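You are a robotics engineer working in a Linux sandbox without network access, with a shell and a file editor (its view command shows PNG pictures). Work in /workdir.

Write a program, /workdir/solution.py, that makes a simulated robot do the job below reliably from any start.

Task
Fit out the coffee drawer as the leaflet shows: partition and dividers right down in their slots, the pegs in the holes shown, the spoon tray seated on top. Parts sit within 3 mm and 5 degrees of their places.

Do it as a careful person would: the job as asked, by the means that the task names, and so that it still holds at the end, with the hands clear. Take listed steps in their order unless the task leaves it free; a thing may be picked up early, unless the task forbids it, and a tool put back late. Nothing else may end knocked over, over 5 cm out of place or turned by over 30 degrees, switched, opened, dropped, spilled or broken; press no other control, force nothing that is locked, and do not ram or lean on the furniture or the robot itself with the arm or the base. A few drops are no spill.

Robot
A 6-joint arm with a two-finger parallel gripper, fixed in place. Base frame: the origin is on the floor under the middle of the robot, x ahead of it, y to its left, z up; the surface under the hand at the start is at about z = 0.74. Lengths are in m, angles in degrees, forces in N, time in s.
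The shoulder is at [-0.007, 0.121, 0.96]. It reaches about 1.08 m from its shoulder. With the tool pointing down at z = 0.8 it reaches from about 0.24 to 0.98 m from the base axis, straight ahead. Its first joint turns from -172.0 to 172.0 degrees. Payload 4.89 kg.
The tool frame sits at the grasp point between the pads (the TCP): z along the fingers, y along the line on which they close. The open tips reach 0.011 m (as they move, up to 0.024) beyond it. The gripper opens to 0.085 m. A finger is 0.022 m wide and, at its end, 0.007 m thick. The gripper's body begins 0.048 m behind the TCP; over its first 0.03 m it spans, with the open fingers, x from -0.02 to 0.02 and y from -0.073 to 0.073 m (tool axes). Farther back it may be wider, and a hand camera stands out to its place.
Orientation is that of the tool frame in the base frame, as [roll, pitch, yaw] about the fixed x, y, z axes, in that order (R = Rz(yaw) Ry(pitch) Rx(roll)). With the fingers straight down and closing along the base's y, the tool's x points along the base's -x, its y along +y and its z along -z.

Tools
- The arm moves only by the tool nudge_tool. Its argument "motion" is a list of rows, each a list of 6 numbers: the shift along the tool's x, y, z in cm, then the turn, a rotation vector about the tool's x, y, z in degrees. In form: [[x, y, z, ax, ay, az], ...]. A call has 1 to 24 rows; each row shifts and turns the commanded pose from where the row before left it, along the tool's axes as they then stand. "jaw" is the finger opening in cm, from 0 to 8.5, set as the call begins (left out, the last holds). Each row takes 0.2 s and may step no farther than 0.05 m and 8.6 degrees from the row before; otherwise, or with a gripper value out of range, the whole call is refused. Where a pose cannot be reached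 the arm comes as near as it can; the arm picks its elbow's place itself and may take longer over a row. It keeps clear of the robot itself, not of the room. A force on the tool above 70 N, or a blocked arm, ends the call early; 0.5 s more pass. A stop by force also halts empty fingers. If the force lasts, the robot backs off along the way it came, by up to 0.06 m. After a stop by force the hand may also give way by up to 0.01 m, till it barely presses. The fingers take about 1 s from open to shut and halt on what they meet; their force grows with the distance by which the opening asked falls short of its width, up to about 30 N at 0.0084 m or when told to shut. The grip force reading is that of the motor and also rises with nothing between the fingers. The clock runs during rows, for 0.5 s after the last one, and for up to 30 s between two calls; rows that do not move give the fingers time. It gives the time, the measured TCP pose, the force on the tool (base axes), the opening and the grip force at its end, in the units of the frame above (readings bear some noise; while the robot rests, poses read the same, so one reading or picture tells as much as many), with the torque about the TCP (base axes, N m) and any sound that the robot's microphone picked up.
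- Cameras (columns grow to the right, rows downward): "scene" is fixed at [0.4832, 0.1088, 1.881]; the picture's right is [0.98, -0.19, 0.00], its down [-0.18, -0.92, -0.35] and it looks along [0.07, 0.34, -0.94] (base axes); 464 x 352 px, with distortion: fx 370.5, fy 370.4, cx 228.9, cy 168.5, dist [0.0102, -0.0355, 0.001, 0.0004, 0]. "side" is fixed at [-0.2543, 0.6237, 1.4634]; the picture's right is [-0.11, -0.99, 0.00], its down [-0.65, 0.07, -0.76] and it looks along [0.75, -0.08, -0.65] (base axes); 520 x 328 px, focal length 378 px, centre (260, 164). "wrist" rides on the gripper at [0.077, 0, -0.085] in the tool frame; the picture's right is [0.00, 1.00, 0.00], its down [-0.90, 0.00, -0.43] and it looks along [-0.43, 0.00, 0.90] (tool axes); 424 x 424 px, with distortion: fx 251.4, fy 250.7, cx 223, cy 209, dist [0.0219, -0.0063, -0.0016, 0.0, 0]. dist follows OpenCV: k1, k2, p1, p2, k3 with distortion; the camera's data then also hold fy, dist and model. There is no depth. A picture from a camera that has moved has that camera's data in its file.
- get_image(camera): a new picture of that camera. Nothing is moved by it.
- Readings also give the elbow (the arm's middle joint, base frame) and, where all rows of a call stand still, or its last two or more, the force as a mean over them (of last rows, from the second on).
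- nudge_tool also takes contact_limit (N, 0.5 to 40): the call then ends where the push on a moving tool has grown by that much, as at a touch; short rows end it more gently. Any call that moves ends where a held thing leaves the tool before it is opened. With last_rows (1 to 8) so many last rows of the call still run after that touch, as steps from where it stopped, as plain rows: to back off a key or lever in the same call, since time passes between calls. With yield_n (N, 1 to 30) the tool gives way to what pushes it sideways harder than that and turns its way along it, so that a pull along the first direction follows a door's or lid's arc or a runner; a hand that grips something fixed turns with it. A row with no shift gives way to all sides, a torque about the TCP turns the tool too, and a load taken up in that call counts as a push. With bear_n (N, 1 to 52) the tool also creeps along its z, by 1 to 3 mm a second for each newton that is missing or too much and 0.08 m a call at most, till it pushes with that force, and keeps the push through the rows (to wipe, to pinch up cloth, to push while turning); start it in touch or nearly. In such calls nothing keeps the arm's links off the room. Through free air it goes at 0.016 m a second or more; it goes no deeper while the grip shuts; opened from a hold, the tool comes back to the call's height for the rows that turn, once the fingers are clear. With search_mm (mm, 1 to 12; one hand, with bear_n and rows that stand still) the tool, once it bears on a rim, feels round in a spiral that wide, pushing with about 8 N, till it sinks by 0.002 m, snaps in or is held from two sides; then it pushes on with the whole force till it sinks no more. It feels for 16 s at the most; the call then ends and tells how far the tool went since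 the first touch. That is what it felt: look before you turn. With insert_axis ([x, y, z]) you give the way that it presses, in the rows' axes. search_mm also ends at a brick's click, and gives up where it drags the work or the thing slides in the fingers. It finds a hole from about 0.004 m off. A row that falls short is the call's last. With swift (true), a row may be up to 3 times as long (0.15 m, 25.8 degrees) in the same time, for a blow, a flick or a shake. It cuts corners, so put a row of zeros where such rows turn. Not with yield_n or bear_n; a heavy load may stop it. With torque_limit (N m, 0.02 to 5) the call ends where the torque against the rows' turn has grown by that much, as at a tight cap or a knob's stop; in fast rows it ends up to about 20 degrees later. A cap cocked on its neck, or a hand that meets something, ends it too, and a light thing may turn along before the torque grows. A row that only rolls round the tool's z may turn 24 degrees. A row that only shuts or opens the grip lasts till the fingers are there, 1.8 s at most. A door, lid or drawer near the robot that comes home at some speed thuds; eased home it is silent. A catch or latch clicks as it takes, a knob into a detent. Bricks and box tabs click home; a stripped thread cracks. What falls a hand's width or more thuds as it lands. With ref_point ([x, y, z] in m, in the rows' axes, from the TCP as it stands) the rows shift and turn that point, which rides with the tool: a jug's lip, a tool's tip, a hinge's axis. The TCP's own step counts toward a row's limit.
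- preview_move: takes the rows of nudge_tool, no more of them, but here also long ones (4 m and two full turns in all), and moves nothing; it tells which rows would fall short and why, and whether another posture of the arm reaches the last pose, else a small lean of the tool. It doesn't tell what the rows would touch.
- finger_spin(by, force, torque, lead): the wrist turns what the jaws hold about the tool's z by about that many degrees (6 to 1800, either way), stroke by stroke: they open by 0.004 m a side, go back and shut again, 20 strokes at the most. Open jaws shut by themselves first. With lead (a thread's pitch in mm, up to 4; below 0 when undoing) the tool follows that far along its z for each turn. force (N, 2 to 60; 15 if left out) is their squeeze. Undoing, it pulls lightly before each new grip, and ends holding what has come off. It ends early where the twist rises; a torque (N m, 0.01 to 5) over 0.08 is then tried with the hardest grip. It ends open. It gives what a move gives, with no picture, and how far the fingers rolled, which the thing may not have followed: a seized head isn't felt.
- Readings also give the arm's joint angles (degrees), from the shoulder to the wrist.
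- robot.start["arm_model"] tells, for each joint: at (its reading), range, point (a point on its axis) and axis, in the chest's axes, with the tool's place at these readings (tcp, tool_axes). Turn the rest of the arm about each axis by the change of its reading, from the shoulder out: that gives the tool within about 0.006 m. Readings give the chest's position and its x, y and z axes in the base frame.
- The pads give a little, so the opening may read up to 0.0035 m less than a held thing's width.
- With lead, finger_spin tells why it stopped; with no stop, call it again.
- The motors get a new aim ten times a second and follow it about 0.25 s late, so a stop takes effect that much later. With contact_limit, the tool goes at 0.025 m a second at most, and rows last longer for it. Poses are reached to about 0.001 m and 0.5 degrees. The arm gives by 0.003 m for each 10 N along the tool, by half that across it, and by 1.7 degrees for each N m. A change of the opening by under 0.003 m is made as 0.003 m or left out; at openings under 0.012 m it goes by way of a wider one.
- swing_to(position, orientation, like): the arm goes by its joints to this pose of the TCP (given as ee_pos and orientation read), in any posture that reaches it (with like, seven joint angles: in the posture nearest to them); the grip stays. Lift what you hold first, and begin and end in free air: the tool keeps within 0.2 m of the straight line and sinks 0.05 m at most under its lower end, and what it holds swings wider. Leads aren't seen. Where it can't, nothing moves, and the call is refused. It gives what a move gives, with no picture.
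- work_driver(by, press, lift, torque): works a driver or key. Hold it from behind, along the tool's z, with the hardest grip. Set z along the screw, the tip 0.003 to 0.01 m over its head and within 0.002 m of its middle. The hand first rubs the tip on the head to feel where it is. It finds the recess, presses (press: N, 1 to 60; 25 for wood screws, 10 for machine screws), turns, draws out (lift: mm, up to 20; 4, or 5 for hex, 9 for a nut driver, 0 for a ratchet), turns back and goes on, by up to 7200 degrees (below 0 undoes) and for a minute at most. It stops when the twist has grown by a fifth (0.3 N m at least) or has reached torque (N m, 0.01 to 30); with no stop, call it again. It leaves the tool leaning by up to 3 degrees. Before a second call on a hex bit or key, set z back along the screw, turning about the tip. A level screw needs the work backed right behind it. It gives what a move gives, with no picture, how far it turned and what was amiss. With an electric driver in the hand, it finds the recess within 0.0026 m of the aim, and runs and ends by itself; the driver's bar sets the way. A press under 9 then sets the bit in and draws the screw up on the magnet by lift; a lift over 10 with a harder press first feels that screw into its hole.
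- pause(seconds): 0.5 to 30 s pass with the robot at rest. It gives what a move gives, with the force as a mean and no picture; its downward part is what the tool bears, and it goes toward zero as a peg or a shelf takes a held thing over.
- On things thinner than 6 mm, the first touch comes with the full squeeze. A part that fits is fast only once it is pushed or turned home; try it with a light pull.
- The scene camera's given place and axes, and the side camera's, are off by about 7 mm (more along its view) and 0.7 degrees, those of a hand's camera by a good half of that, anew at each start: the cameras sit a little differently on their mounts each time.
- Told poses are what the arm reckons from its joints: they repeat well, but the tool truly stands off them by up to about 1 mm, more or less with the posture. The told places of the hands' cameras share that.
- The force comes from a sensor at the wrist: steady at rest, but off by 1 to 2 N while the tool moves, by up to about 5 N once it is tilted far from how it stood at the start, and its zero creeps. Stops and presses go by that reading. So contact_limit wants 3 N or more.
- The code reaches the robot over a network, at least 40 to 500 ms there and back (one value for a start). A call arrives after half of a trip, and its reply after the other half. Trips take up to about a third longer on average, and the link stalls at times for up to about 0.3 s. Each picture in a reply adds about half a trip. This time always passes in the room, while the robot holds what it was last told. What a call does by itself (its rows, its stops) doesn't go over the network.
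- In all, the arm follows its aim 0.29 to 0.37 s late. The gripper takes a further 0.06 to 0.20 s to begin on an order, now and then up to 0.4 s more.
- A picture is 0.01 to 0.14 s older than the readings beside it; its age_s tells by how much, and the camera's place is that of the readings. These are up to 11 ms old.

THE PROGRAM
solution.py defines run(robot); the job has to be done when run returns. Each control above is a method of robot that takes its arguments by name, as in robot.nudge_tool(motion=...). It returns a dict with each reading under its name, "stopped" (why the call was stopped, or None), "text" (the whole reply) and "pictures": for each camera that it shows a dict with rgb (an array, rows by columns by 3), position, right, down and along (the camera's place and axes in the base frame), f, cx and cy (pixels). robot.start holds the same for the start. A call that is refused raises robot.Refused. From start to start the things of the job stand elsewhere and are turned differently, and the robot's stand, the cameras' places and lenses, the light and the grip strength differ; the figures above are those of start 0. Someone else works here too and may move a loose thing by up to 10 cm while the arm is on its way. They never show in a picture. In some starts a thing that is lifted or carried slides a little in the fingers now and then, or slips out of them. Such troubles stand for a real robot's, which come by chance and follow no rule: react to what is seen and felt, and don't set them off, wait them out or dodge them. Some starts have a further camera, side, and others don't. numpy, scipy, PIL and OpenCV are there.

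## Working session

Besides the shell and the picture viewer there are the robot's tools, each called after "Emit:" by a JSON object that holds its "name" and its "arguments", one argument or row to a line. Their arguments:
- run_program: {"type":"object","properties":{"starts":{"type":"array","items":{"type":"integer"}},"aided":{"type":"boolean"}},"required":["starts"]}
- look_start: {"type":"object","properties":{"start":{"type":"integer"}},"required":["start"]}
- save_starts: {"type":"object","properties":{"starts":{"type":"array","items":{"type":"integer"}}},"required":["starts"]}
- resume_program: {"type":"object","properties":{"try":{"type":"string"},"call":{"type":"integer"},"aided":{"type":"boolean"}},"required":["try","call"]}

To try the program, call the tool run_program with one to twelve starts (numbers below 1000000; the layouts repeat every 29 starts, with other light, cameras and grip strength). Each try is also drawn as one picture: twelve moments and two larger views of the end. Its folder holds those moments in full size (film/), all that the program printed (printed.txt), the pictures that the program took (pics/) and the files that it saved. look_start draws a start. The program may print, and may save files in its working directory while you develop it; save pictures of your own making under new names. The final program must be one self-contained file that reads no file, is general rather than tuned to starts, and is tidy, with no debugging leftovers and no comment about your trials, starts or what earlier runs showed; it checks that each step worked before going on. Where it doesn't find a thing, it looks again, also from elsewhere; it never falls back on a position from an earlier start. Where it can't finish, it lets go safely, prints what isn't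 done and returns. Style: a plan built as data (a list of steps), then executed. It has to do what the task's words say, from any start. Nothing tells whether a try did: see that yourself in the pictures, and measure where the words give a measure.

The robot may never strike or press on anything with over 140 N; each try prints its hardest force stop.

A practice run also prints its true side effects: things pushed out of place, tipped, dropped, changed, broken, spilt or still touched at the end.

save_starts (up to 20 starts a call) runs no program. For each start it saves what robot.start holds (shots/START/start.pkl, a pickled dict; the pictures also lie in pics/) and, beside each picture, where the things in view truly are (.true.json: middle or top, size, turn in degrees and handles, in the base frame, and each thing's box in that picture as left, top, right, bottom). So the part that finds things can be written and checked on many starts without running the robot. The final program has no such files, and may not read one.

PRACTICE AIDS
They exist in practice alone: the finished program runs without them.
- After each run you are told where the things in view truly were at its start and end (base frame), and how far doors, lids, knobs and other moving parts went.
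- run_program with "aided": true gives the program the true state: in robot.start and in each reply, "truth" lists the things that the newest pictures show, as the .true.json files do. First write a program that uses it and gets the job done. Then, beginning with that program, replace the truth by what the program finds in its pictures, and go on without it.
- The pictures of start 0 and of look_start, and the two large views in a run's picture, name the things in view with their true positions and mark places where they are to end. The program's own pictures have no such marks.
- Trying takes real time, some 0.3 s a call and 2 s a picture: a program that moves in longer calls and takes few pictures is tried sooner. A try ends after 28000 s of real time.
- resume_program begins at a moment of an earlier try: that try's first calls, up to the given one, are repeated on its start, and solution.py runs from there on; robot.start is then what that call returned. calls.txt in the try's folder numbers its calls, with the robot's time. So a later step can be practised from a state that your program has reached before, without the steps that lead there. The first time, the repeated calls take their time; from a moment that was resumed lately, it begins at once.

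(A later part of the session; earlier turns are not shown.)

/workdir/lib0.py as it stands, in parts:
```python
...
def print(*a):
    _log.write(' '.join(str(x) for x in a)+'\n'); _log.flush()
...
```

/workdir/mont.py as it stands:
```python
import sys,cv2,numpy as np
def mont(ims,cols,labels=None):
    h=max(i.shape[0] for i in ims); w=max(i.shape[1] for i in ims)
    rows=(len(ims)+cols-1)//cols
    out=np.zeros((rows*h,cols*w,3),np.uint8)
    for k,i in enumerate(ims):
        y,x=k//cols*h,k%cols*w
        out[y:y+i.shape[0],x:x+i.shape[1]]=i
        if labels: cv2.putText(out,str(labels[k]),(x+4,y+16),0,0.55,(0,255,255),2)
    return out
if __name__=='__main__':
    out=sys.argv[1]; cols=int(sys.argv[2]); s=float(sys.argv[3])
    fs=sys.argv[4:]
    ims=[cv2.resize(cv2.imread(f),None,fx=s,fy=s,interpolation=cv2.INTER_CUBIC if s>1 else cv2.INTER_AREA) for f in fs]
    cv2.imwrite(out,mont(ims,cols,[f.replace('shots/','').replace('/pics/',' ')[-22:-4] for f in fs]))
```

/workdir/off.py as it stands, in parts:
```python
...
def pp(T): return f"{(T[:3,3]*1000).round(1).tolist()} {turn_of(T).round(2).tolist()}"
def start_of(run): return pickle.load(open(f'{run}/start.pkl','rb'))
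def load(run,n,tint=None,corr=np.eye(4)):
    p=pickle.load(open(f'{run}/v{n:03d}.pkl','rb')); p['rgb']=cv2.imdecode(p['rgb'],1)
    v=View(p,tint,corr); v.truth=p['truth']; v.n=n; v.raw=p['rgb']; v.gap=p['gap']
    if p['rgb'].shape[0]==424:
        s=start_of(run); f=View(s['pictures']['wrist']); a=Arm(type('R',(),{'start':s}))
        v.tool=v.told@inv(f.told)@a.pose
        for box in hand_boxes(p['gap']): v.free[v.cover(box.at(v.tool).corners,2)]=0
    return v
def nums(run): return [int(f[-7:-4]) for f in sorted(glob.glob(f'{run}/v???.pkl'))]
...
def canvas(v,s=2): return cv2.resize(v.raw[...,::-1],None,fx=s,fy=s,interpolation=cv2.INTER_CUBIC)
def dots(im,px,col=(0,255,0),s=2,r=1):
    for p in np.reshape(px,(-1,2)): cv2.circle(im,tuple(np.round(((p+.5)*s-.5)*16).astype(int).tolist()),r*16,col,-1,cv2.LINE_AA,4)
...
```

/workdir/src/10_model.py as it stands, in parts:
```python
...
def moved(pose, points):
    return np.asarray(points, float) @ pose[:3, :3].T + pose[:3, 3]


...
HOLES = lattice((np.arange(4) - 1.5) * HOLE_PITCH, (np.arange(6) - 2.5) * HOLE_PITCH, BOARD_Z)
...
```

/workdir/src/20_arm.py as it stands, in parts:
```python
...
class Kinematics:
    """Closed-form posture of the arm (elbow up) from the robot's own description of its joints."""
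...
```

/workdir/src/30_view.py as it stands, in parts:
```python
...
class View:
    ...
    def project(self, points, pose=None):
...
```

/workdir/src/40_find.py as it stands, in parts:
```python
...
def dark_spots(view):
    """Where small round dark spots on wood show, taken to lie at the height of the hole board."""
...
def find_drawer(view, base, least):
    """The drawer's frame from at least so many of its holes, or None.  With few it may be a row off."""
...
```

```bash
cd /workdir; python3 lg.py runs/022_start15 | sed -n 1,130p | cut -c1-200; cat lg.py; cat off.py
```

```text
#1 nudge rows=24  t=5.6 p=[0.7016,0.4352,0.8852] o=[179.8,-0.3,-46.2] F=[-1.5,0.5,-0.8] M=[-0.07,-0.23,-0.01] gap=0.0852 g=0.1  
#2 nudge rows=3  t=6.9 p=[0.7031,0.4424,0.8829] o=[179.9,-0.1,-44.1] F=[-0.6,0.8,-0.5] M=[-0.12,-0.09,-0.02] gap=0.0852 g=0.0  
#3 image wrist
#4 nudge rows=11  t=10.0 p=[0.7253,0.3928,0.8923] o=[-180.0,24.9,-89.0] F=[1.3,-0.1,1.1] M=[-0.03,0.2,0.07] gap=0.0852 g=0.3  
#5 image wrist
#6 nudge rows=11  t=13.2 p=[0.73,0.4291,0.9714] o=[-179.9,0.1,-133.5] F=[-0.1,-0.1,-0.4] M=[0.01,-0.04,-0.02] gap=0.0852 g=0.1  
#7 image wrist
#8 nudge rows=6  t=15.3 p=[0.7039,0.4023,0.9019] o=[179.9,22.2,-133.9] F=[1.4,-0.2,1.5] M=[-0.06,0.25,0.05] gap=0.0852 g=0.0  
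#9 image wrist
#10 nudge rows=10  t=18.2 p=[0.6944,0.4228,0.893] o=[179.9,25.1,-178.9] F=[1.1,0.1,0.8] M=[-0.02,0.16,0.0] gap=0.0852 g=0.0  
#11 image wrist
#12 nudge rows=11  t=21.4 p=[0.7453,0.403,0.8835] o=[-179.8,0.1,136.0] F=[-0.3,1.0,0.3] M=[-0.15,-0.05,0.0] gap=0.0852 g=0.0  
#13 image wrist
#14 nudge rows=4  t=23.1 p=[0.7681,0.3805,0.9419] o=[-180.0,-15.0,136.1] F=[0.4,0.7,0.2] M=[-0.09,0.06,0.02] gap=0.0852 g=0.1  
#15 image wrist
cal 4 [-0.4, -0.6, 13.7] [0.63, 1.33, -4.97] [706.3, 411.2, -4.5] [-0.0, -0.0, -39.04] 0.9616
#16 nudge rows=22  t=29.2 p=[0.6105,0.4515,1.1669] o=[179.6,47.9,-129.4] F=[2.8,0.2,2.3] M=[-0.21,0.44,0.19] gap=0.0852 g=0.0  
#17 image wrist
leaflet [-84.7, 160.9, 0.0] [0.0, 0.0, 8.36] 0.8422 0.49
#18 nudge rows=16  t=33.5 p=[0.3138,0.6728,1.0443] o=[-180.0,0.1,-129.2] F=[-0.6,0.3,-0.4] M=[-0.03,-0.11,-0.01] gap=0.0852 g=0.0  
#19 image wrist
#20 nudge rows=13  t=37.2 p=[0.3634,0.6516,1.0182] o=[180.0,10.0,-69.1] F=[0.7,0.3,-0.1] M=[-0.04,0.12,0.01] gap=0.0852 g=0.1  
#21 image wrist
rack [-476.0, -43.0, 0.0] [0.0, 0.0, 80.0] 0.8326
racked 0 [-2.5, -0.9, 0.0] [0.0, 0.0, 0.39] 1.0 0.4262 254
racked 1 [-2.8, -1.2, 0.0] [0.0, 0.0, 0.57] 0.8755 0.5483 284
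racked 2 [-2.7, -1.3, 0.0] [0.0, 0.0, 0.77] 0.8416 0.5466 270
racked 3 [-2.7, -1.6, 0.0] [0.0, 0.0, 0.99] 0.8886 0.6025 238
racked 4 [-2.6, -2.0, 0.0] [0.0, 0.0, 1.15] 0.8803 0.5276 201
racked 5 [-3.1, 2.4, 0.0] [0.0, 0.0, 0.23] 0.7821 0.5272 194
#22 nudge rows=24  t=43.9 p=[0.8119,0.1625,1.0149] o=[179.9,0.3,-127.8] F=[-0.6,1.5,-1.3] M=[-0.23,-0.08,-0.02] gap=0.0852 g=0.0  
#23 nudge rows=3  t=45.2 p=[0.8196,0.1537,1.0146] o=[179.7,-0.1,-128.9] F=[-1.4,0.8,-0.5] M=[-0.12,-0.2,-0.02] gap=0.0852 g=0.0  
#24 image wrist
#25 nudge rows=15  t=49.2 p=[0.7958,0.203,0.9948] o=[179.9,14.9,160.9] F=[0.7,0.3,-0.6] M=[-0.06,0.05,-0.04] gap=0.0852 g=0.0  
#26 image wrist
#27 nudge rows=8  t=51.8 p=[0.9091,0.3434,0.9941] o=[180.0,14.8,160.7] F=[-0.5,1.1,0.5] M=[-0.16,-0.07,-0.05] gap=0.0852 g=0.0  
#28 image wrist
#29 nudge rows=15  t=55.8 p=[0.945,0.2452,1.004] o=[-179.6,15.1,-129.0] F=[0.1,0.3,0.8] M=[-0.06,0.05,-0.02] gap=0.0852 g=0.0  
#30 image wrist
#31 nudge rows=4  t=57.5 p=[0.9365,0.3156,0.97] o=[179.8,24.8,-119.0] F=[2.3,0.2,1.1] M=[-0.07,0.33,0.11] gap=0.0852 g=0.1  
#32 image wrist
loose peg block [155.7, 5.4, 750.0] [0.0, 0.0, 90.8]
loose peg [301.8, 24.2, 751.0] [99.16, 43.67, -99.16]
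loose peg [320.8, 93.6, 751.0] [-56.85, 76.37, 56.85]
loose peg [293.2, -15.0, 751.0] [95.93, 47.18, -95.93]
loose peg [118.2, -254.7, 780.0] [0.0, 0.0, 0.0]
#33 nudge rows=24  t=74.5 p=[0.3143,0.6487,0.9926] o=[179.5,13.1,-175.3] F=[0.6,-0.1,0.3] M=[0.03,0.09,-0.02] gap=0.0852 g=0.0  
#34 nudge rows=6  t=76.5 p=[0.2612,0.6767,0.9949] o=[-179.8,12.1,-180.0] F=[1.1,0.6,-0.4] M=[-0.05,0.13,-0.04] gap=0.0852 g=0.1  
#35 image wrist
#36 nudge rows=15  t=80.4 p=[0.3098,0.6781,0.9999] o=[-179.8,0.2,-110.3] F=[-0.8,0.4,-0.7] M=[-0.06,-0.11,-0.02] gap=0.0852 g=0.0  
#37 image wrist
#38 nudge rows=15  t=84.4 p=[0.3463,0.6467,0.9957] o=[179.9,12.1,-40.4] F=[0.4,0.3,0.1] M=[-0.04,0.07,0.0] gap=0.0852 g=0.0  
#39 image wrist
rack [-479.0, -43.0, 0.0] [0.0, 0.0, 80.0] 0.9353
racked 0 [-0.9, -1.1, 0.0] [0.0, 0.0, 0.44] 0.9994 0.645 585
racked 1 [-1.1, -0.8, 0.0] [0.0, 0.0, 0.67] 0.9771 0.8067 655
racked 2 [-1.1, 0.1, 0.0] [0.0, 0.0, 0.46] 0.9556 0.8501 669
racked 3 [-1.2, 0.5, 0.0] [0.0, 0.0, 0.39] 0.9809 0.8754 562
racked 4 [-1.6, 0.7, 0.0] [0.0, 0.0, 0.35] 0.9583 0.8835 561
racked 5 [-2.1, 0.5, 0.0] [0.0, 0.0, 0.41] 0.9374 0.8373 530
take partition [-20.0, 0.0, 33.5] [0.0, 180.0, 0.0] 0.023 10.4846
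#40 nudge rows=1 {'jaw': 2.3} t=87.0 p=[0.3462,0.6467,0.9957] o=[179.9,12.0,-40.4] F=[0.4,-0.1,0.0] M=[0.01,0.08,-0.02] gap=0.0228 g=0.0  {'mean force': [0.23,0.11,0.16],"joints allow a turn about the
#41 nudge rows=20  t=91.8 p=[0.351,0.5966,0.861] o=[179.9,0.3,-138.6] F=[-0.2,0.5,0.8] M=[-0.07,-0.02,-0.01] gap=0.0228 g=0.0  
#42 image wrist
seen partition [-4.7, 5.3, 0.0] [0.0, 0.0, 0.47] 0.5434 263
TROUBLE partition the partition is not where it was
#43 nudge rows=3  t=93.3 p=[0.351,0.5966,0.861] o=[179.9,0.3,-138.6] F=[0.0,0.6,0.4] M=[-0.08,0.01,-0.02] gap=0.0228 g=0.0  {'mean force': [-0.1,0.7,0.49],"joints allow a turn about the tool's z of": 
#44 nudge rows=10  t=96.1 p=[0.2589,0.6792,0.9956] o=[-179.7,12.0,-179.6] F=[-0.3,1.0,0.2] M=[-0.12,-0.04,-0.06] gap=0.0228 g=0.0  
#45 image wrist
#46 nudge rows=15  t=100.0 p=[0.3076,0.681,0.9998] o=[179.8,0.1,-110.0] F=[-0.5,0.6,0.2] M=[-0.07,-0.08,-0.01] gap=0.0228 g=0.1  
#47 image wrist
#48 nudge rows=15  t=104.0 p=[0.3439,0.6488,0.996] o=[-179.9,12.0,-40.1] F=[0.8,0.7,-0.6] M=[-0.09,0.13,0.02] gap=0.0228 g=0.0  
#49 image wrist
rack [-479.0, -43.0, 0.0] [0.0, 0.0, 80.0] 0.9359
racked 0 [-0.4, -1.1, 0.0] [0.0, 0.0, 0.34] 1.0 0.7159 625
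racked 1 [-0.4, -0.9, 0.0] [0.0, 0.0, 0.67] 0.9731 0.8459 686
racked 2 [-0.4, -0.1, 0.0] [0.0, 0.0, 0.48] 0.9586 0.8731 688
racked 3 [-0.8, 0.4, 0.0] [0.0, 0.0, 0.4] 0.981 0.8879 570
racked 4 [-1.0, 0.6, 0.0] [0.0, 0.0, 0.37] 0.9651 0.8864 562
racked 5 [-1.4, 0.5, 0.0] [0.0, 0.0, 0.32] 0.9376 0.875 511
take partition [-20.0, 0.0, 33.5] [0.0, 180.0, 0.0] 0.023 10.4843
#50 nudge rows=1 {'jaw': 2.3} t=105.8 p=[0.3438,0.6489,0.996] o=[180.0,12.0,-40.1] F=[0.4,0.9,-0.9] M=[-0.11,0.1,0.02] gap=0.0228 g=0.0  {'mean force': [0.72,0.69,-0.57],"joints allow a turn about the
#51 nudge rows=20  t=110.6 p=[0.3514,0.5974,0.8612] o=[-179.9,0.0,-138.6] F=[-0.2,-0.1,0.3] M=[0.04,-0.03,0.0] gap=0.0228 g=0.0  
#52 image wrist
seen partition [-4.7, 5.4, 0.0] [0.0, 0.0, 0.47] 0.6222 303
#53 nudge rows=13 {'contact_limit': 6} t=114.1 p=[0.3447,0.5978,0.8143] o=[-179.9,0.0,-138.6] F=[-0.5,0.5,-0.2] M=[-0.06,-0.07,0.0] gap=0.0228 g=0.0  {'mean force': [-0.21,0.53,-0.22],"joints allow a 
#54 nudge rows=1 {'jaw': 0.0} t=115.4 p=[0.3446,0.5978,0.8143] o=[-179.9,-0.1,-138.1] F=[-0.7,0.7,-0.4] M=[-0.13,0.07,-0.03] gap=0.0092 g=34.1  {'mean force': [-0.03,0.56,-0.57],"joints allow a turn a
#55 nudge rows=3  t=116.7 p=[0.3445,0.5972,0.8441] o=[-179.9,-0.1,-138.1] F=[-0.3,0.6,-1.9] M=[-0.08,-0.01,-0.02] gap=0.0088 g=33.6  
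#56 nudge rows=10  t=119.4 p=[0.4752,0.5717,0.9395] o=[180.0,0.1,-129.0] F=[-0.4,0.5,-1.0] M=[-0.09,-0.03,-0.01] gap=0.0088 g=33.9  
#57 nudge rows=19 {'contact_limit': 10} t=122.4 p=[0.4755,0.5729,0.9061] o=[-180.0,-0.2,-129.1] F=[-0.5,0.2,1.2] M=[0.0,-0.07,-0.01] gap=0.0088 g=33.6 STOP stopped in row 12: the force on the tool cha
level [0.3, -0.4, 11.8] [0.0, 0.1, -0.06] [-0.5, 0.2, 1.2]
#58 nudge rows=3  t=123.7 p=[0.4748,0.5716,0.9354] o=[-180.0,-0.2,-129.1] F=[-0.6,0.0,-0.9] M=[0.0,-0.07,-0.03] gap=0.0088 g=33.1  
#59 nudge rows=11  t=126.7 p=[0.6209,0.4524,0.9363] o=[-180.0,-0.2,-129.1] F=[0.3,0.1,-0.9] M=[0.0,0.06,-0.01] gap=0.0088 g=33.4  
#60 image wrist
inhand [-1.0, 5.8, 0.0] [0.0, 0.0, 4.36] 0.3414 85
#61 nudge rows=3  t=128.2 p=[0.6217,0.4539,0.9304] o=[-180.0,-0.2,-129.1] F=[-0.5,0.5,-0.6] M=[-0.08,-0.05,0.01] gap=0.0088 g=33.6  
#62 nudge rows=8 {'contact_limit': 6} t=130.5 p=[0.6218,0.4541,0.9145] o=[-180.0,-0.2,-129.1] F=[0.1,0.1,-0.8] M=[-0.02,0.03,0.02] gap=0.0088 g=34.2  {'mean force': [-0.08,0.18,-0.76],"joints allow a 
#63 nudge rows=6 {'contact_limit': 6} t=132.3 p=[0.6219,0.4539,0.9038] o=[180.0,-0.4,-129.1] F=[-0.2,0.4,0.8] M=[-0.08,0.01,0.0] gap=0.0088 g=33.4  {'mean force': [-0.07,0.36,0.53],"joints allow a tur
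  stage 0.071 True 71.7 [-0.1, 0.1, -1.3] [0.05, 0.03, 0.02]
#64 nudge rows=4 {'contact_limit': 6} t=133.8 p=[0.622,0.4541,0.9031] o=[180.0,-0.5,-129.1] F=[0.8,1.1,2.8] M=[-0.15,0.15,-0.01] gap=0.0088 g=33.9  {'mean force': [0.81,1.13,2.7],"joints allow a turn 
  stage 0.069 True 71.0 [-1.3, -0.1, -3.5] [-0.01, 0.18, 0.03]
#65 nudge rows=4 {'contact_limit': 6} t=135.3 p=[0.6225,0.4546,0.9017] o=[180.0,-0.5,-129.1] F=[1.4,2.0,3.5] M=[-0.19,0.16,-0.01] gap=0.0088 g=33.6  {'mean force': [1.27,2.26,3.66],"joints allow a tur
  stage 0.067 True 69.6 [-2.5, 0.3, -4.4] [0.01, 0.21, 0.03]
#66 nudge rows=4 {'contact_limit': 6} t=136.9 p=[0.6227,0.4548,0.9012] o=[180.0,-0.5,-129.1] F=[1.1,0.8,2.7] M=[-0.13,0.18,0.0] gap=0.0088 g=33.9  {'mean force': [1.08,1.2,2.82],"joints allow a turn a
  stage 0.067 True 69.1 [-1.5, -0.3, -3.6] [-0.05, 0.18, 0.02]
#67 nudge rows=4 {'contact_limit': 6} t=138.3 p=[0.623,0.4549,0.8998] o=[179.9,-0.7,-129.2] F=[-0.2,0.1,2.9] M=[-0.15,0.3,-0.08] gap=0.0088 g=33.9  {'mean force': [-0.29,0.11,2.81],"joints allow a tur
  stage 0.067 True 67.7 [0.2, 0.1, -3.6] [-0.13, 0.27, 0.1]
#68 nudge rows=4 {'contact_limit': 6} t=139.8 p=[0.623,0.4547,0.9] o=[-179.7,-0.5,-129.6] F=[1.1,-0.2,1.4] M=[-0.13,0.13,0.06] gap=0.0088 g=33.5  {'mean force': [1.39,-0.06,1.43],"joints allow a turn 
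  stage 0.067 True 67.9 [-0.7, -1.3, -2.2] [-0.01, 0.15, -0.04]
#69 nudge rows=4 {'contact_limit': 6} t=141.3 p=[0.6241,0.4549,0.8984] o=[-179.8,-0.7,-129.7] F=[0.8,1.5,2.6] M=[-0.31,0.24,-0.03] gap=0.0088 g=33.8  {'mean force': [0.38,1.22,2.31],"joints allow a tu
  stage 0.065 True 66.3 [-1.1, 0.3, -3.1] [0.02, 0.36, 0.05]
#70 nudge rows=4 {'contact_limit': 6} t=142.8 p=[0.6242,0.4554,0.8956] o=[-179.8,-0.6,-129.7] F=[1.2,2.5,3.6] M=[-0.26,0.1,-0.01] gap=0.0088 g=33.2  {'mean force': [1.33,2.71,3.88],"joints allow a tur
  stage 0.062 True 63.5 [-2.8, 0.5, -4.6] [0.1, 0.23, 0.03]
#71 nudge rows=4 {'contact_limit': 6} t=144.3 p=[0.6239,0.4561,0.8953] o=[-179.7,-0.7,-129.5] F=[0.6,-0.1,3.4] M=[-0.34,0.16,0.08] gap=0.0088 g=34.1  {'mean force': [0.44,0.36,3.31],"joints allow a tu
  stage 0.062 True 63.2 [-0.5, -0.3, -4.1] [0.1, 0.33, -0.06]
#72 nudge rows=4  t=145.8 p=[0.6244,0.4561,0.9529] o=[-179.8,-0.3,-129.7] F=[-0.3,0.3,-1.5] M=[-0.04,-0.05,-0.03] gap=0.0088 g=33.7  
#73 nudge rows=9  t=148.4 p=[0.4772,0.5755,0.9511] o=[-179.8,-0.3,-129.2] F=[-0.3,0.5,-1.2] M=[-0.08,-0.06,-0.02] gap=0.0088 g=33.7  
#74 nudge rows=19 {'contact_limit': 10} t=152.1 p=[0.4772,0.5752,0.9049] o=[-179.8,0.1,-129.2] F=[-0.3,0.4,0.3] M=[-0.01,-0.04,0.0] gap=0.0088 g=34.2 STOP stopped in row 16: the force on the tool chan
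level [0.2, -0.4, -1.1] [-0.2, -0.3, -0.16] [-0.3, 0.4, 0.3]
#75 nudge rows=3  t=153.4 p=[0.4769,0.5751,0.9347] o=[179.9,-0.3,-129.2] F=[-0.2,0.7,-0.9] M=[-0.08,-0.01,-0.02] gap=0.0088 g=33.6  
#76 nudge rows=11  t=156.4 p=[0.6235,0.456,0.935] o=[-180.0,0.1,-129.2] F=[-0.4,0.6,-1.3] M=[-0.09,-0.04,0.0] gap=0.0088 g=33.5  
#77 image wrist
inhand [-0.9, 5.7, -0.0] [0.0, 0.0, 4.4] 0.3827 93
#78 nudge rows=3  t=157.9 p=[0.6237,0.4561,0.9288] o=[-180.0,0.1,-129.2] F=[-0.2,0.5,-0.8] M=[-0.08,-0.02,0.0] gap=0.0088 g=33.7  
#79 nudge rows=7 {'contact_limit': 6} t=159.9 p=[0.6238,0.456,0.9128] o=[-180.0,0.1,-129.2] F=[-0.2,0.5,-1.0] M=[-0.07,-0.03,0.0] gap=0.0088 g=33.8  {'mean force': [-0.3,0.55,-1.1],"joints allow a tur
#80 nudge rows=6 {'contact_limit': 6} t=161.8 p=[0.6234,0.4559,0.9025] o=[180.0,-0.3,-129.2] F=[0.9,1.7,2.4] M=[-0.25,0.14,-0.01] gap=0.0088 g=34.0  {'mean force': [0.51,1.31,1.91],"joints allow a tur
  stage 0.071 True 71.6 [-1.1, -0.2, -3.0] [-0.02, 0.25, 0.01]
#81 nudge rows=4 {'contact_limit': 6} t=163.3 p=[0.6237,0.4562,0.9007] o=[180.0,-0.3,-129.2] F=[0.6,1.6,3.5] M=[-0.19,0.08,0.0] gap=0.0088 g=33.7  {'mean force': [1.12,1.65,3.45],"joints allow a turn 
  stage 0.069 True 69.8 [-1.8, -0.4, -4.5] [-0.01, 0.16, 0.0]
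#82 nudge rows=4 {'contact_limit': 6} t=164.8 p=[0.6246,0.4565,0.9] o=[179.9,-0.4,-129.3] F=[-1.1,0.9,1.0] M=[-0.29,0.13,-0.05] gap=0.0088 g=33.8  {'mean force': [-0.86,0.75,1.77],"joints allow a turn
import sys,re
for l in open(sys.argv[1]+'/log.txt'):
    l=l.rstrip()
    if l.startswith('#'):
        if len(sys.argv)>2 and sys.argv[2]=='-': 
            if 'STOP' in l: print(l.split()[0],l[l.index('STOP'):].split('{')[0])
            continue
        l=re.sub(r'\{"joints allow[^]]*\],? ?','{',l); l=re.sub(r' J=\[[^]]*\]','',l); l=l.replace(', ',',').replace('{}','')
    print(l)
from core import *
import pickle,glob,time,os
from mont import mont
def pp(T): return f"{(T[:3,3]*1000).round(1).tolist()} {turn_of(T).round(2).tolist()}"
def start_of(run): return pickle.load(open(f'{run}/start.pkl','rb'))
def load(run,n,tint=None,corr=np.eye(4)):
    p=pickle.load(open(f'{run}/v{n:03d}.pkl','rb')); p['rgb']=cv2.imdecode(p['rgb'],1)
    v=View(p,tint,corr); v.truth=p['truth']; v.n=n; v.raw=p['rgb']; v.gap=p['gap']
    if p['rgb'].shape[0]==424:
        s=start_of(run); f=View(s['pictures']['wrist']); a=Arm(type('R',(),{'start':s}))
        v.tool=v.told@inv(f.told)@a.pose
        for box in hand_boxes(p['gap']): v.free[v.cover(box.at(v.tool).corners,2)]=0
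    return v
def nums(run): return [int(f[-7:-4]) for f in sorted(glob.glob(f'{run}/v???.pkl'))]
def wrist_nums(run): return [int(l.split()[0][1:]) for l in open(f'{run}/log.txt') if l.strip().endswith('image wrist')]
def canvas(v,s=2): return cv2.resize(v.raw[...,::-1],None,fx=s,fy=s,interpolation=cv2.INTER_CUBIC)
def dots(im,px,col=(0,255,0),s=2,r=1):
    for p in np.reshape(px,(-1,2)): cv2.circle(im,tuple(np.round(((p+.5)*s-.5)*16).astype(int).tolist()),r*16,col,-1,cv2.LINE_AA,4)
def wire(im,v,box,col=(0,255,0),s=2):
    c=box.corners
    for i in range(8):
        for b in (1,2,4):
            if not i&b:
                p=np.linspace(c[i],c[i|b],30); ok=moved(inv(v.pose),p)[:,2]>0.03
                if ok.sum()>1: cv2.polylines(im,[np.round(((v.project(p[ok])+.5)*s-.5)*16).astype(np.int32)],False,col,1,cv2.LINE_AA,4)
def fl(s): return [float(x) for x in __import__("re").findall(r"-?\d+\.?\d*",s)]
def cal_of(run):
    c=fl([l for l in open(run+"/log.txt") if l.startswith("cal")][0]); return shift(*np.array(c[1:4])/1000)@turn(*c[4:7]),level_pose(c[7]/1000,c[8]/1000,0,c[12])
import core as _c; _c.note=print; _c.pp=pp
def hull(im,v,pts,col=(0,255,0),s=2):
    h=cv2.convexHull(np.round(((v.project(pts)+.5)*s-.5)*16).astype(np.int32)); cv2.polylines(im,[h],True,col,1,cv2.LINE_AA,4)
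```

View /workdir/runs/022_start15/film.png

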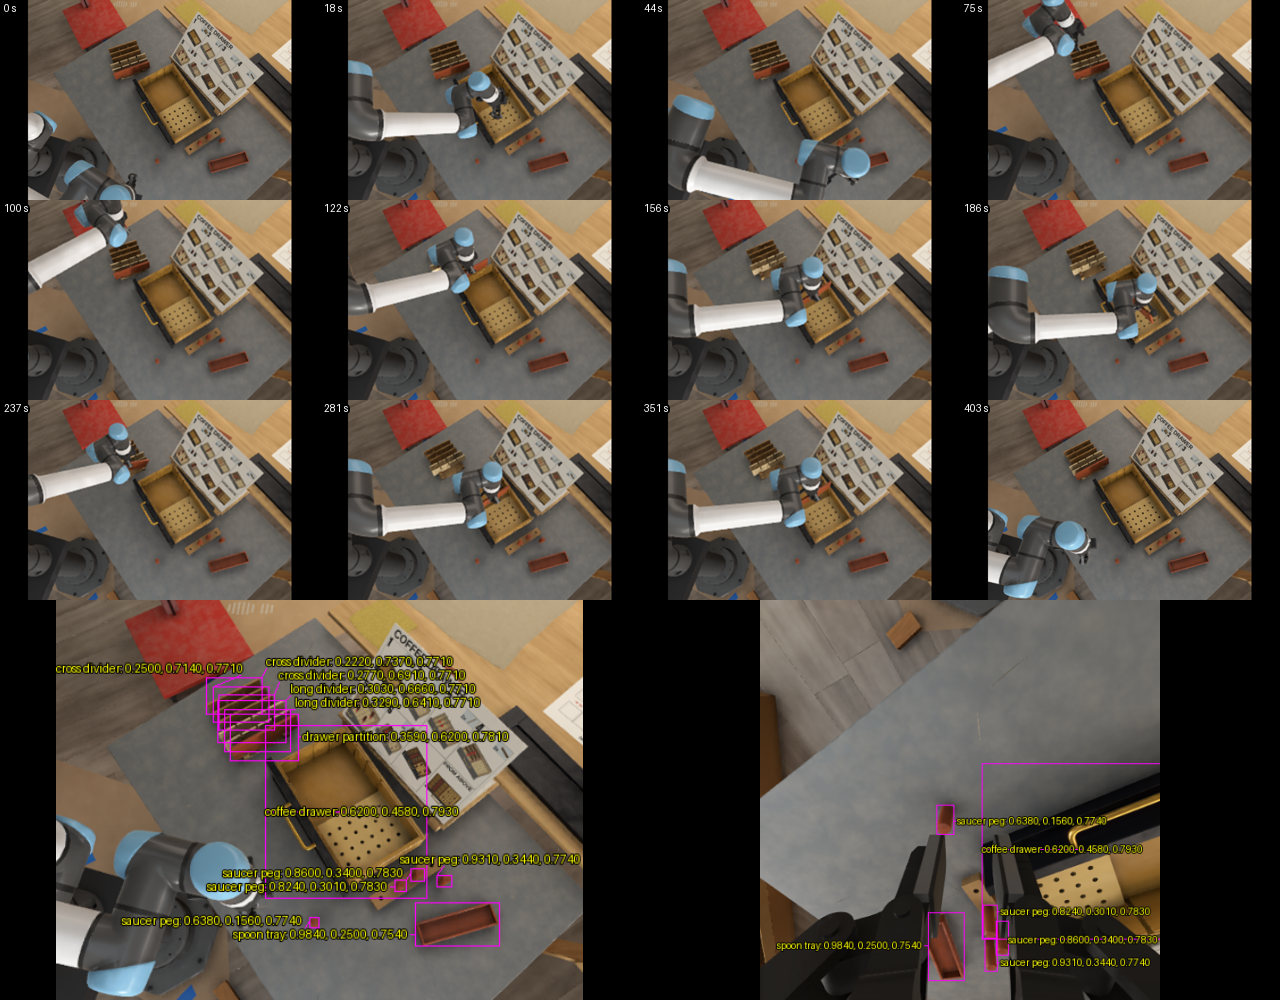

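```bash
cd /workdir; grep -h "^cal" runs/022*/log.txt runs/019*/log.txt | cut -c1-140; cat > t7.py <<'E'
from off import *
run='runs/022_start15'
s=start_of(run); K=Kinematics(s)
vs=[load(run,n) for n in (3,5,7,9,11,13,15)]
ims=[]
for v in vs:
    sp=dark_spots(v)
    f=find_drawer(v,K.base,22); g=find_drawer(v,K.base,10)
    print(v.n,len(sp),f is not None and pp(f), g is not None and pp(g))
    im=canvas(v,1); dots(im,v.project(sp),s=1)
    if g is not None: dots(im,v.project(moved(g,HOLES)),(0,0,255),s=1)
    ims.append(im)
cv2.imwrite('v/a.png',np.vstack([np.hstack(ims[:4]),np.hstack(ims[4:]+[ims[0]*0])]))
E
python3 t7.py
```

```text
cal 7 [-0.6, 2.3, 8.9] [0.23, -0.1, -0.11] [674.3, 458.8, 0.2] [-0.0, 0.0, -37.37] 0.1565
cal 7 [5.1, -1.4, -5.2] [-0.16, -0.16, -0.43] [424.7, -655.6, 0.1] [0.0, 0.0, -131.75] 0.2178
cal 6 [4.9, -1.9, -1.0] [-0.33, -0.22, 0.02] [664.1, 443.6, -0.1] [-0.0, 0.0, -39.97] 0.1708
cal 7 [-1.0, -6.2, 2.1] [0.25, 0.12, 0.42] [727.4, 371.8, 0.5] [0.0, -0.0, -37.58] 0.1629
cal 4 [-0.4, -0.6, 13.7] [0.63, 1.33, -4.97] [706.3, 411.2, -4.5] [-0.0, -0.0, -39.04] 0.9616
cal 7 [0.7, 3.1, -9.2] [-0.21, -0.22, -0.05] [748.7, -142.1, 0.4] [-0.0, -0.0, -89.1] 0.1902
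cal 7 [1.2, 3.2, 0.6] [0.12, -0.24, -0.19] [603.7, 388.7, -0.3] [-0.0, -0.0, -36.98] 0.2087
cal 7 [0.5, 0.2, -1.3] [-0.3, 0.04, 0.17] [652.8, 441.3, -0.4] [0.0, 0.0, -39.31] 0.186
cal 7 [1.8, -1.4, 8.0] [-0.31, 0.07, -0.02] [640.4, 420.8, 0.5] [-0.0, -0.0, -46.97] 0.2165
cal 7 [0.6, 1.1, -4.3] [0.3, 0.29, 0.25] [600.9, 389.4, 0.3] [0.0, 0.0, -40.57] 0.2504
cal 7 [3.0, -2.0, 10.8] [-0.58, -0.33, 0.16] [637.7, 353.1, -0.5] [0.0, 0.0, -37.26] 0.1594
cal 7 [-2.0, 2.2, -5.0] [-0.53, 0.02, -0.12] [649.4, 419.0, -0.5] [-0.0, 0.0, -43.78] 0.2809
cal 7 [-2.5, -2.4, -0.6] [0.18, -0.28, 0.01] [673.3, 460.3, -0.9] [0.0, -0.0, -37.26] 0.2129
cal 7 [0.8, 2.2, 7.8] [0.28, -0.29, 0.15] [552.3, 355.8, -0.5] [0.0, 0.0, -45.9] 0.1916
cal 7 [0.3, -3.1, 3.4] [0.23, -0.28, -0.1] [580.6, 361.2, -0.2] [0.0, 0.0, -40.34] 0.2572
cal 7 [-1.5, 0.6, 2.5] [0.06, 0.12, 0.04] [624.5, 413.0, -1.0] [0.0, 0.0, -39.1] 0.178
cal 7 [-2.5, -2.1, -0.2] [0.27, 0.14, -0.41] [701.2, -150.6, 0.1] [-0.0, -0.0, -81.84] 0.1478
cal 7 [-3.3, 0.7, 10.2] [0.1, -0.29, -0.07] [592.7, 384.8, -0.2] [0.0, 0.0, -45.79] 0.2758
cal 7 [3.7, -3.6, 1.0] [0.07, -0.24, -0.25] [603.5, 388.4, 0.7] [0.0, 0.0, -40.73] 0.2123
cal 7 [-1.2, -2.2, 2.2] [0.02, -0.06, -0.05] [717.2, -304.8, -0.2] [-0.0, -0.0, -85.32] 0.1574
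3 33 [705.0, 411.9, 0.0] [0.0, 0.0, -44.15] [705.0, 411.9, 0.0] [0.0, 0.0, -44.15]
5 35 False [704.9, 410.9, 0.0] [0.0, 0.0, -43.96]
7 35 [705.3, 412.1, 0.0] [0.0, 0.0, -44.14] [705.3, 412.1, 0.0] [0.0, 0.0, -44.14]
9 30 False [704.0, 410.4, 0.0] [0.0, 0.0, -43.97]
11 30 False [703.1, 411.8, 0.0] [0.0, 0.0, -44.31]
13 28 [703.7, 412.3, 0.0] [0.0, 0.0, -44.19] [703.7, 412.3, 0.0] [0.0, 0.0, -44.19]
15 31 [705.3, 411.3, 0.0] [0.0, 0.0, -44.03] [705.3, 411.3, 0.0] [0.0, 0.0, -44.03]
```

View /workdir/v/a.png

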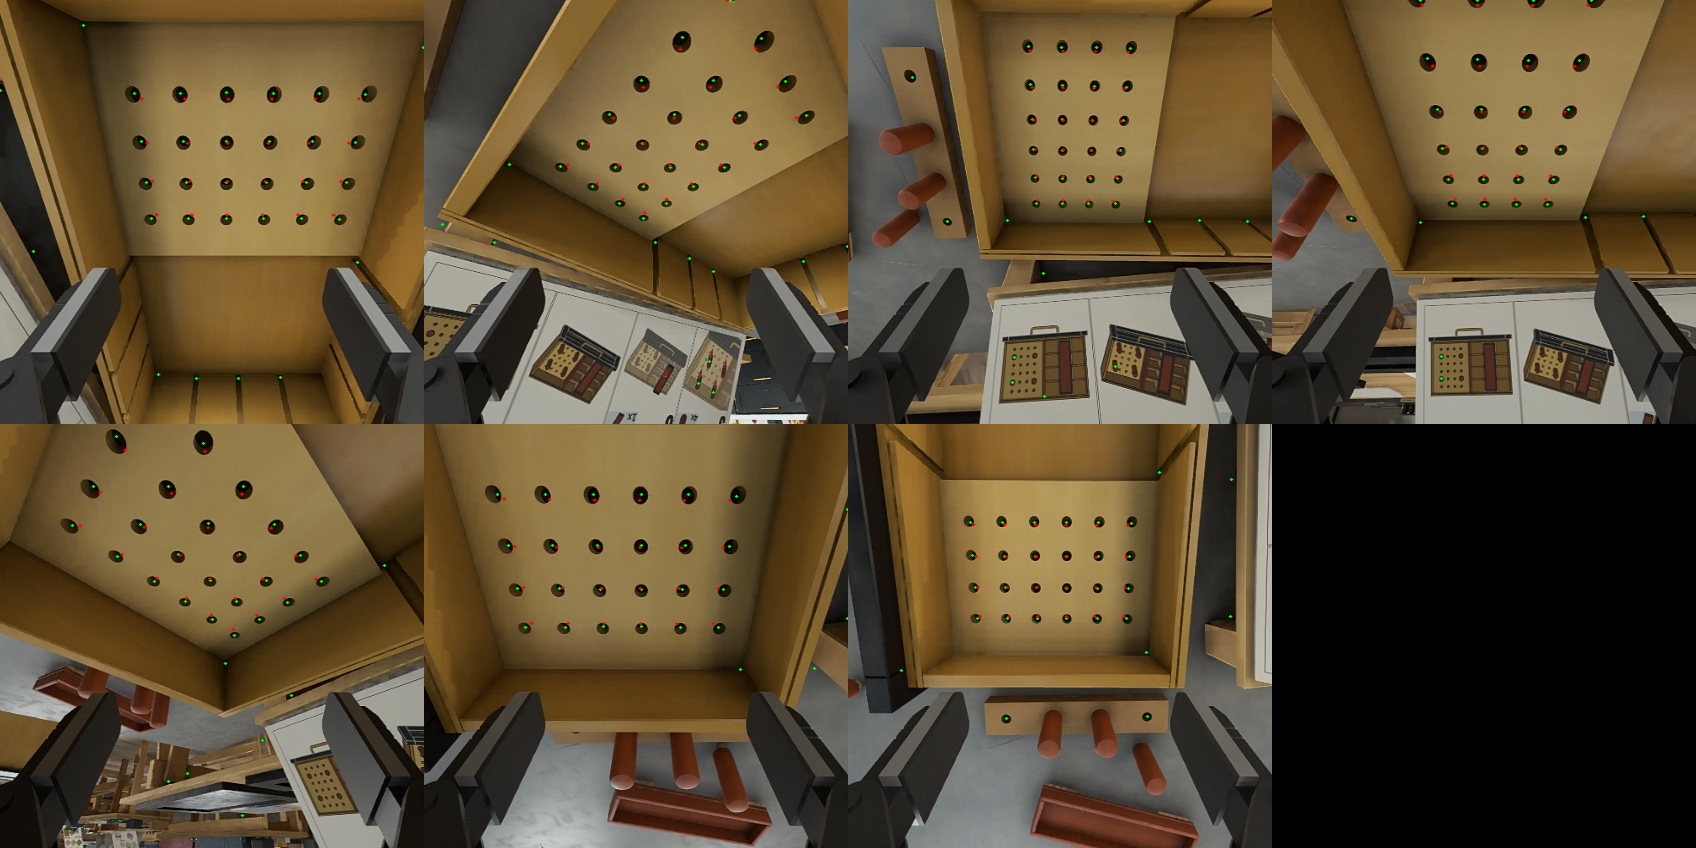

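```bash
cd /workdir; python3 lg.py runs/022_start12 | sed -n '/^#178/,$p' | cut -c1-170; python3 lg.py runs/022_start16 | sed -n '/^#274/,/^#301/p' | cut -c1-170; cat > t8.py <<'E'
from off import *
import sys
# t8.py cols scale run:n run:n ...
cols=int(sys.argv[1]); s=float(sys.argv[2]); ims=[]
for a in sys.argv[3:]:
    run,ns=a.split(':')
    for n in ns.split(','):
        v=load('runs/'+run,int(n)); im=cv2.resize(cv2.resize(v.raw[...,::-1],(424,424)),None,fx=s,fy=s,interpolation=cv2.INTER_CUBIC)
        cv2.putText(im,n,(5,18),0,0.6,(0,255,255),2); ims.append(im)
while len(ims)%cols: ims.append(ims[0]*0)
cv2.imwrite('v/a.png',np.vstack([np.hstack(ims[i:i+cols]) for i in range(0,len(ims),cols)]))
E
python3 -c "
from off import *
print(nums('runs/022_start12')[-8:], [n for n in nums('runs/022_start16') if n>270])"
```

```text
#178 nudge rows=20  t=433.1 p=[0.6264,-0.2057,0.8404] o=[-179.9,-0.1,139.9] F=[-0.3,0.8,-0.5] M=[-0.12,-0.08,0.02] gap=0.02 g=0.1  
#179 image wrist
seen cross divider [0.1, 0.1, 0.0] [0.0, 0.0, -0.12] 0.9642 296
#180 nudge rows=13 {'contact_limit': 6} t=437.3 p=[0.6266,-0.2058,0.7949] o=[-179.9,-0.1,139.9] F=[-0.3,0.7,-0.2] M=[-0.15,-0.09,0.05] gap=0.02 g=0.0  {'mean force': [-0.
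#181 nudge rows=1 {'jaw': 0.0} t=439.2 p=[0.6266,-0.2058,0.7949] o=[-179.9,-0.1,139.9] F=[-0.2,0.6,-0.2] M=[-0.1,-0.08,0.03] gap=0.0059 g=28.4  {'mean force': [-0.4,0.67,
#182 nudge rows=3  t=440.8 p=[0.6269,-0.2059,0.8252] o=[-179.9,-0.1,139.9] F=[-0.4,0.9,-0.9] M=[-0.14,-0.09,0.01] gap=0.0059 g=28.3  
#183 nudge rows=22  t=443.4 p=[0.6055,-0.2333,0.9089] o=[180.0,0.1,128.6] F=[-0.3,0.9,-0.3] M=[-0.15,-0.06,0.02] gap=0.0 g=24.1 STOP stopped in row 8: the held thing left
TROUBLE middle cross divider stopped in row 8: the held thing left the tool; the commanded pose is now the measured one
#184 nudge rows=3  t=445.0 p=[0.6056,-0.2334,0.9091] o=[-179.9,0.1,128.6] F=[-0.3,1.1,-0.5] M=[-0.18,-0.07,0.02] gap=0.0 g=24.4  {'mean force': [-0.4,1.09,-0.49],"joints 
LOST cross divider [-435.3, -146.0, 885.2] [0.06, -0.24, 80.37]
#185 nudge rows=9  t=448.0 p=[0.6166,-0.1717,0.9956] o=[179.8,11.8,88.2] F=[-0.5,0.9,-1.2] M=[-0.18,-0.09,0.04] gap=0.0 g=24.4  
#186 image wrist
#187 nudge rows=15  t=452.7 p=[0.6165,-0.2206,1.0004] o=[-179.9,0.0,158.4] F=[-0.7,1.6,-0.7] M=[-0.26,-0.12,0.01] gap=0.0 g=24.6  
#188 image wrist
#189 nudge rows=15  t=457.4 p=[0.5836,-0.2554,0.9955] o=[179.8,12.1,-131.6] F=[0.0,1.0,-0.7] M=[-0.14,-0.05,-0.02] gap=0.0 g=24.4  
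#190 image wrist
rack [-455.0, -148.0, 0.0] [0.0, 0.0, 92.03] 0.6452
racked 3 [-0.5, 7.8, 0.0] [0.0, 0.0, -0.25] 0.3059 0.1661 100
racked 4 [-0.1, 1.9, 0.0] [0.0, 0.0, -0.25] 0.9492 0.9801 592
racked 5 [0.1, -2.7, 0.0] [0.0, 0.0, -0.3] 0.9728 0.9406 570
#191 nudge rows=24  t=464.3 p=[0.6075,-0.1887,0.9956] o=[-180.0,12.0,91.6] F=[-0.6,0.4,-0.8] M=[-0.12,-0.1,0.04] gap=0.0 g=24.4  
#192 nudge rows=4  t=466.1 p=[0.6082,-0.1859,0.9954] o=[180.0,12.0,86.9] F=[-0.5,0.3,-0.5] M=[-0.06,-0.1,0.05] gap=0.0 g=24.3  
#193 image wrist
#194 nudge rows=15  t=470.8 p=[0.6064,-0.2338,1.001] o=[-180.0,0.2,156.8] F=[-0.5,1.2,-0.4] M=[-0.19,-0.1,0.01] gap=0.0 g=24.8  
#195 image wrist
#196 nudge rows=15  t=475.5 p=[0.5726,-0.2689,0.9961] o=[179.8,11.9,-133.1] F=[-0.3,1.1,-0.9] M=[-0.15,-0.1,-0.03] gap=0.0 g=24.7  
#197 image wrist
Stopped: a cross divider is not to be found
#198 nudge rows=16  t=480.4 p=[0.4848,-0.2233,1.0301] o=[-179.7,0.0,152.4] F=[-0.4,0.8,-0.8] M=[-0.11,-0.1,0.03] gap=0.0 g=24.0  
#274 nudge rows=1 {'jaw': 4.4} t=616.8 p=[0.7941,-0.1545,0.9678] o=[-179.8,22.0,95.8] F=[-1.7,-0.6,1.0] M=[0.1,-0.21,0.11] gap=0.0441 g=0.1  {'mean force': [-1.89,-0.57,0
#275 nudge rows=23  t=622.4 p=[0.9898,-0.3203,0.8429] o=[-179.9,30.1,-164.2] F=[-1.8,-0.1,-0.7] M=[0.03,-0.31,-0.05] gap=0.0441 g=0.0  
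#276 image wrist
seen peg [-0.5, 1.6, 0.0] [0.0, 0.0, 0.0] 0.95 133
#277 nudge rows=13 {'contact_limit': 6} t=626.3 p=[1.0089,-0.3158,0.8018] o=[-179.9,30.2,-164.2] F=[-2.1,0.1,-0.7] M=[0.0,-0.33,-0.06] gap=0.0441 g=0.0  {'mean force': [-
#278 nudge rows=1 {'jaw': 0.0} t=628.0 p=[1.0089,-0.3159,0.8013] o=[-179.9,30.2,-164.2] F=[-2.2,0.5,-0.5] M=[-0.08,-0.32,-0.1] gap=0.0216 g=39.0  {'mean force': [-1.97,0.
#279 nudge rows=3  t=629.5 p=[1.0089,-0.3158,0.8312] o=[-179.9,30.2,-164.2] F=[-0.9,0.4,-1.0] M=[-0.06,-0.19,-0.09] gap=0.0216 g=39.2  
#280 nudge rows=24  t=635.5 p=[0.7055,-0.1011,0.9374] o=[-179.8,30.2,-59.8] F=[-0.2,0.0,0.5] M=[-0.05,-0.04,-0.02] gap=0.0216 g=39.4  
#281 nudge rows=6  t=637.6 p=[0.7033,-0.1001,0.857] o=[-179.8,30.2,-59.0] F=[0.0,0.0,0.1] M=[-0.04,-0.02,0.01] gap=0.0216 g=39.5  
#282 image wrist
inhand [2.7, -0.5, -5.8] [0.0, -7.37, -0.0] 0.7647 13
SLID
#283 nudge rows=3  t=639.5 p=[0.7033,-0.0988,0.8579] o=[-180.0,22.8,-59.1] F=[-0.4,0.8,-0.2] M=[-0.13,-0.06,0.02] gap=0.0216 g=38.3  
#284 nudge rows=8 {'contact_limit': 6} t=642.0 p=[0.7027,-0.0983,0.8417] o=[-180.0,22.8,-59.1] F=[0.0,0.4,0.1] M=[-0.1,0.0,0.01] gap=0.0216 g=38.8  {'mean force': [-0.09,
#285 nudge rows=11 {'contact_limit': 5} t=644.2 p=[0.7028,-0.0985,0.8249] o=[-180.0,22.8,-59.1] F=[-0.4,0.6,1.1] M=[-0.11,-0.1,0.0] gap=0.0216 g=38.6 STOP stopped in row 
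lowered [0, 0] 3.4843
#286 nudge rows=2 {'bear_n': 10,'search_mm': 7,'insert_axis': [0.38800809398324215,-4.966217180285467e-17,0.921655965642002]} t=661.6 p=[0.6945,-0.0997,0.8245] o=[179.9,2
SEARCH [-4.3, 7.2, -1.5] [0.17, 0.63, 0.65] None
#287 nudge rows=4  t=663.3 p=[0.6933,-0.0967,0.8783] o=[179.8,23.0,-59.9] F=[-0.6,0.7,-0.1] M=[-0.14,-0.08,0.0] gap=0.0216 g=38.8  
#288 nudge rows=3  t=664.8 p=[0.6935,-0.0967,0.8598] o=[179.8,23.0,-59.9] F=[-0.9,0.6,-0.4] M=[-0.11,-0.11,-0.02] gap=0.0216 g=39.5  
#289 image wrist
inhand [3.8, 0.6, -1.7] [0.0, -1.99, 0.04] 0.8235 28
SLID
#290 nudge rows=3  t=666.8 p=[0.7033,-0.1007,0.8589] o=[-179.9,20.8,-59.3] F=[-1.0,0.4,-0.3] M=[-0.11,-0.14,-0.03] gap=0.0216 g=38.9  
#291 nudge rows=7 {'contact_limit': 6} t=669.1 p=[0.7033,-0.1006,0.8428] o=[-179.9,20.8,-59.3] F=[-0.2,-0.1,-0.1] M=[-0.02,-0.03,-0.02] gap=0.0216 g=39.3  {'mean force': 
#292 nudge rows=11 {'contact_limit': 5} t=671.5 p=[0.7036,-0.101,0.8246] o=[-179.9,20.8,-59.3] F=[-0.2,1.0,1.1] M=[-0.17,-0.07,0.02] gap=0.0216 g=39.0 STOP stopped in row
lowered [0, 0] 1.1703
#293 nudge rows=1 {'jaw': 4.4} t=673.0 p=[0.7036,-0.101,0.8246] o=[-179.9,20.8,-59.3] F=[-0.3,0.7,0.8] M=[-0.16,-0.06,0.01] gap=0.0441 g=0.1  {'mean force': [-0.3,0.74,0.
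#294 nudge rows=3  t=674.5 p=[0.7093,-0.112,0.8693] o=[-179.9,20.8,-59.3] F=[-1.1,0.8,-0.7] M=[-0.12,-0.12,-0.03] gap=0.0441 g=0.1  
#295 nudge rows=8  t=677.1 p=[0.6965,-0.1305,0.968] o=[-179.9,21.9,-94.2] F=[-0.9,0.3,-0.9] M=[-0.01,-0.13,-0.06] gap=0.0441 g=0.1  
#296 image wrist
#297 nudge rows=17  t=681.8 p=[0.6637,-0.0951,0.9685] o=[179.7,22.1,-179.2] F=[-1.2,-0.7,0.3] M=[0.09,-0.16,0.02] gap=0.0441 g=0.0  
#298 image wrist
#299 nudge rows=17  t=686.6 p=[0.6961,-0.0603,0.968] o=[179.9,22.0,96.2] F=[-2.0,-0.6,0.5] M=[0.06,-0.24,0.12] gap=0.0441 g=0.0  
#300 image wrist
track [-0.1, 0.6, 0.0] [0.0, 0.0, 0.01] 0.9463 987
verify front left peg [0.0, 0.0, 0.0] [0.0, 0.0, 0.0] 0.0 0
NOT SEATED
#301 nudge rows=24  t=693.0 p=[0.6973,-0.1187,0.9679] o=[-179.9,22.1,-120.6] F=[-1.1,0.7,0.1] M=[-0.1,-0.15,-0.08] gap=0.0441 g=0.0  
[176, 179, 186, 188, 190, 193, 195, 197] [271, 273, 276, 282, 289, 296, 298, 300, 303, 305, 307, 309, 311, 313, 316, 318, 320, 322, 324, 326, 328, 330, 332, 335, 337, 339, 341, 343, 345, 348, 350, 352, 355, 357, 359]
```

```bash
cd /workdir; python3 t8.py 4 1 022_start12:186,188,190 022_start16:276,282,289,298 022_start10:302
```

```text
(no output)
```

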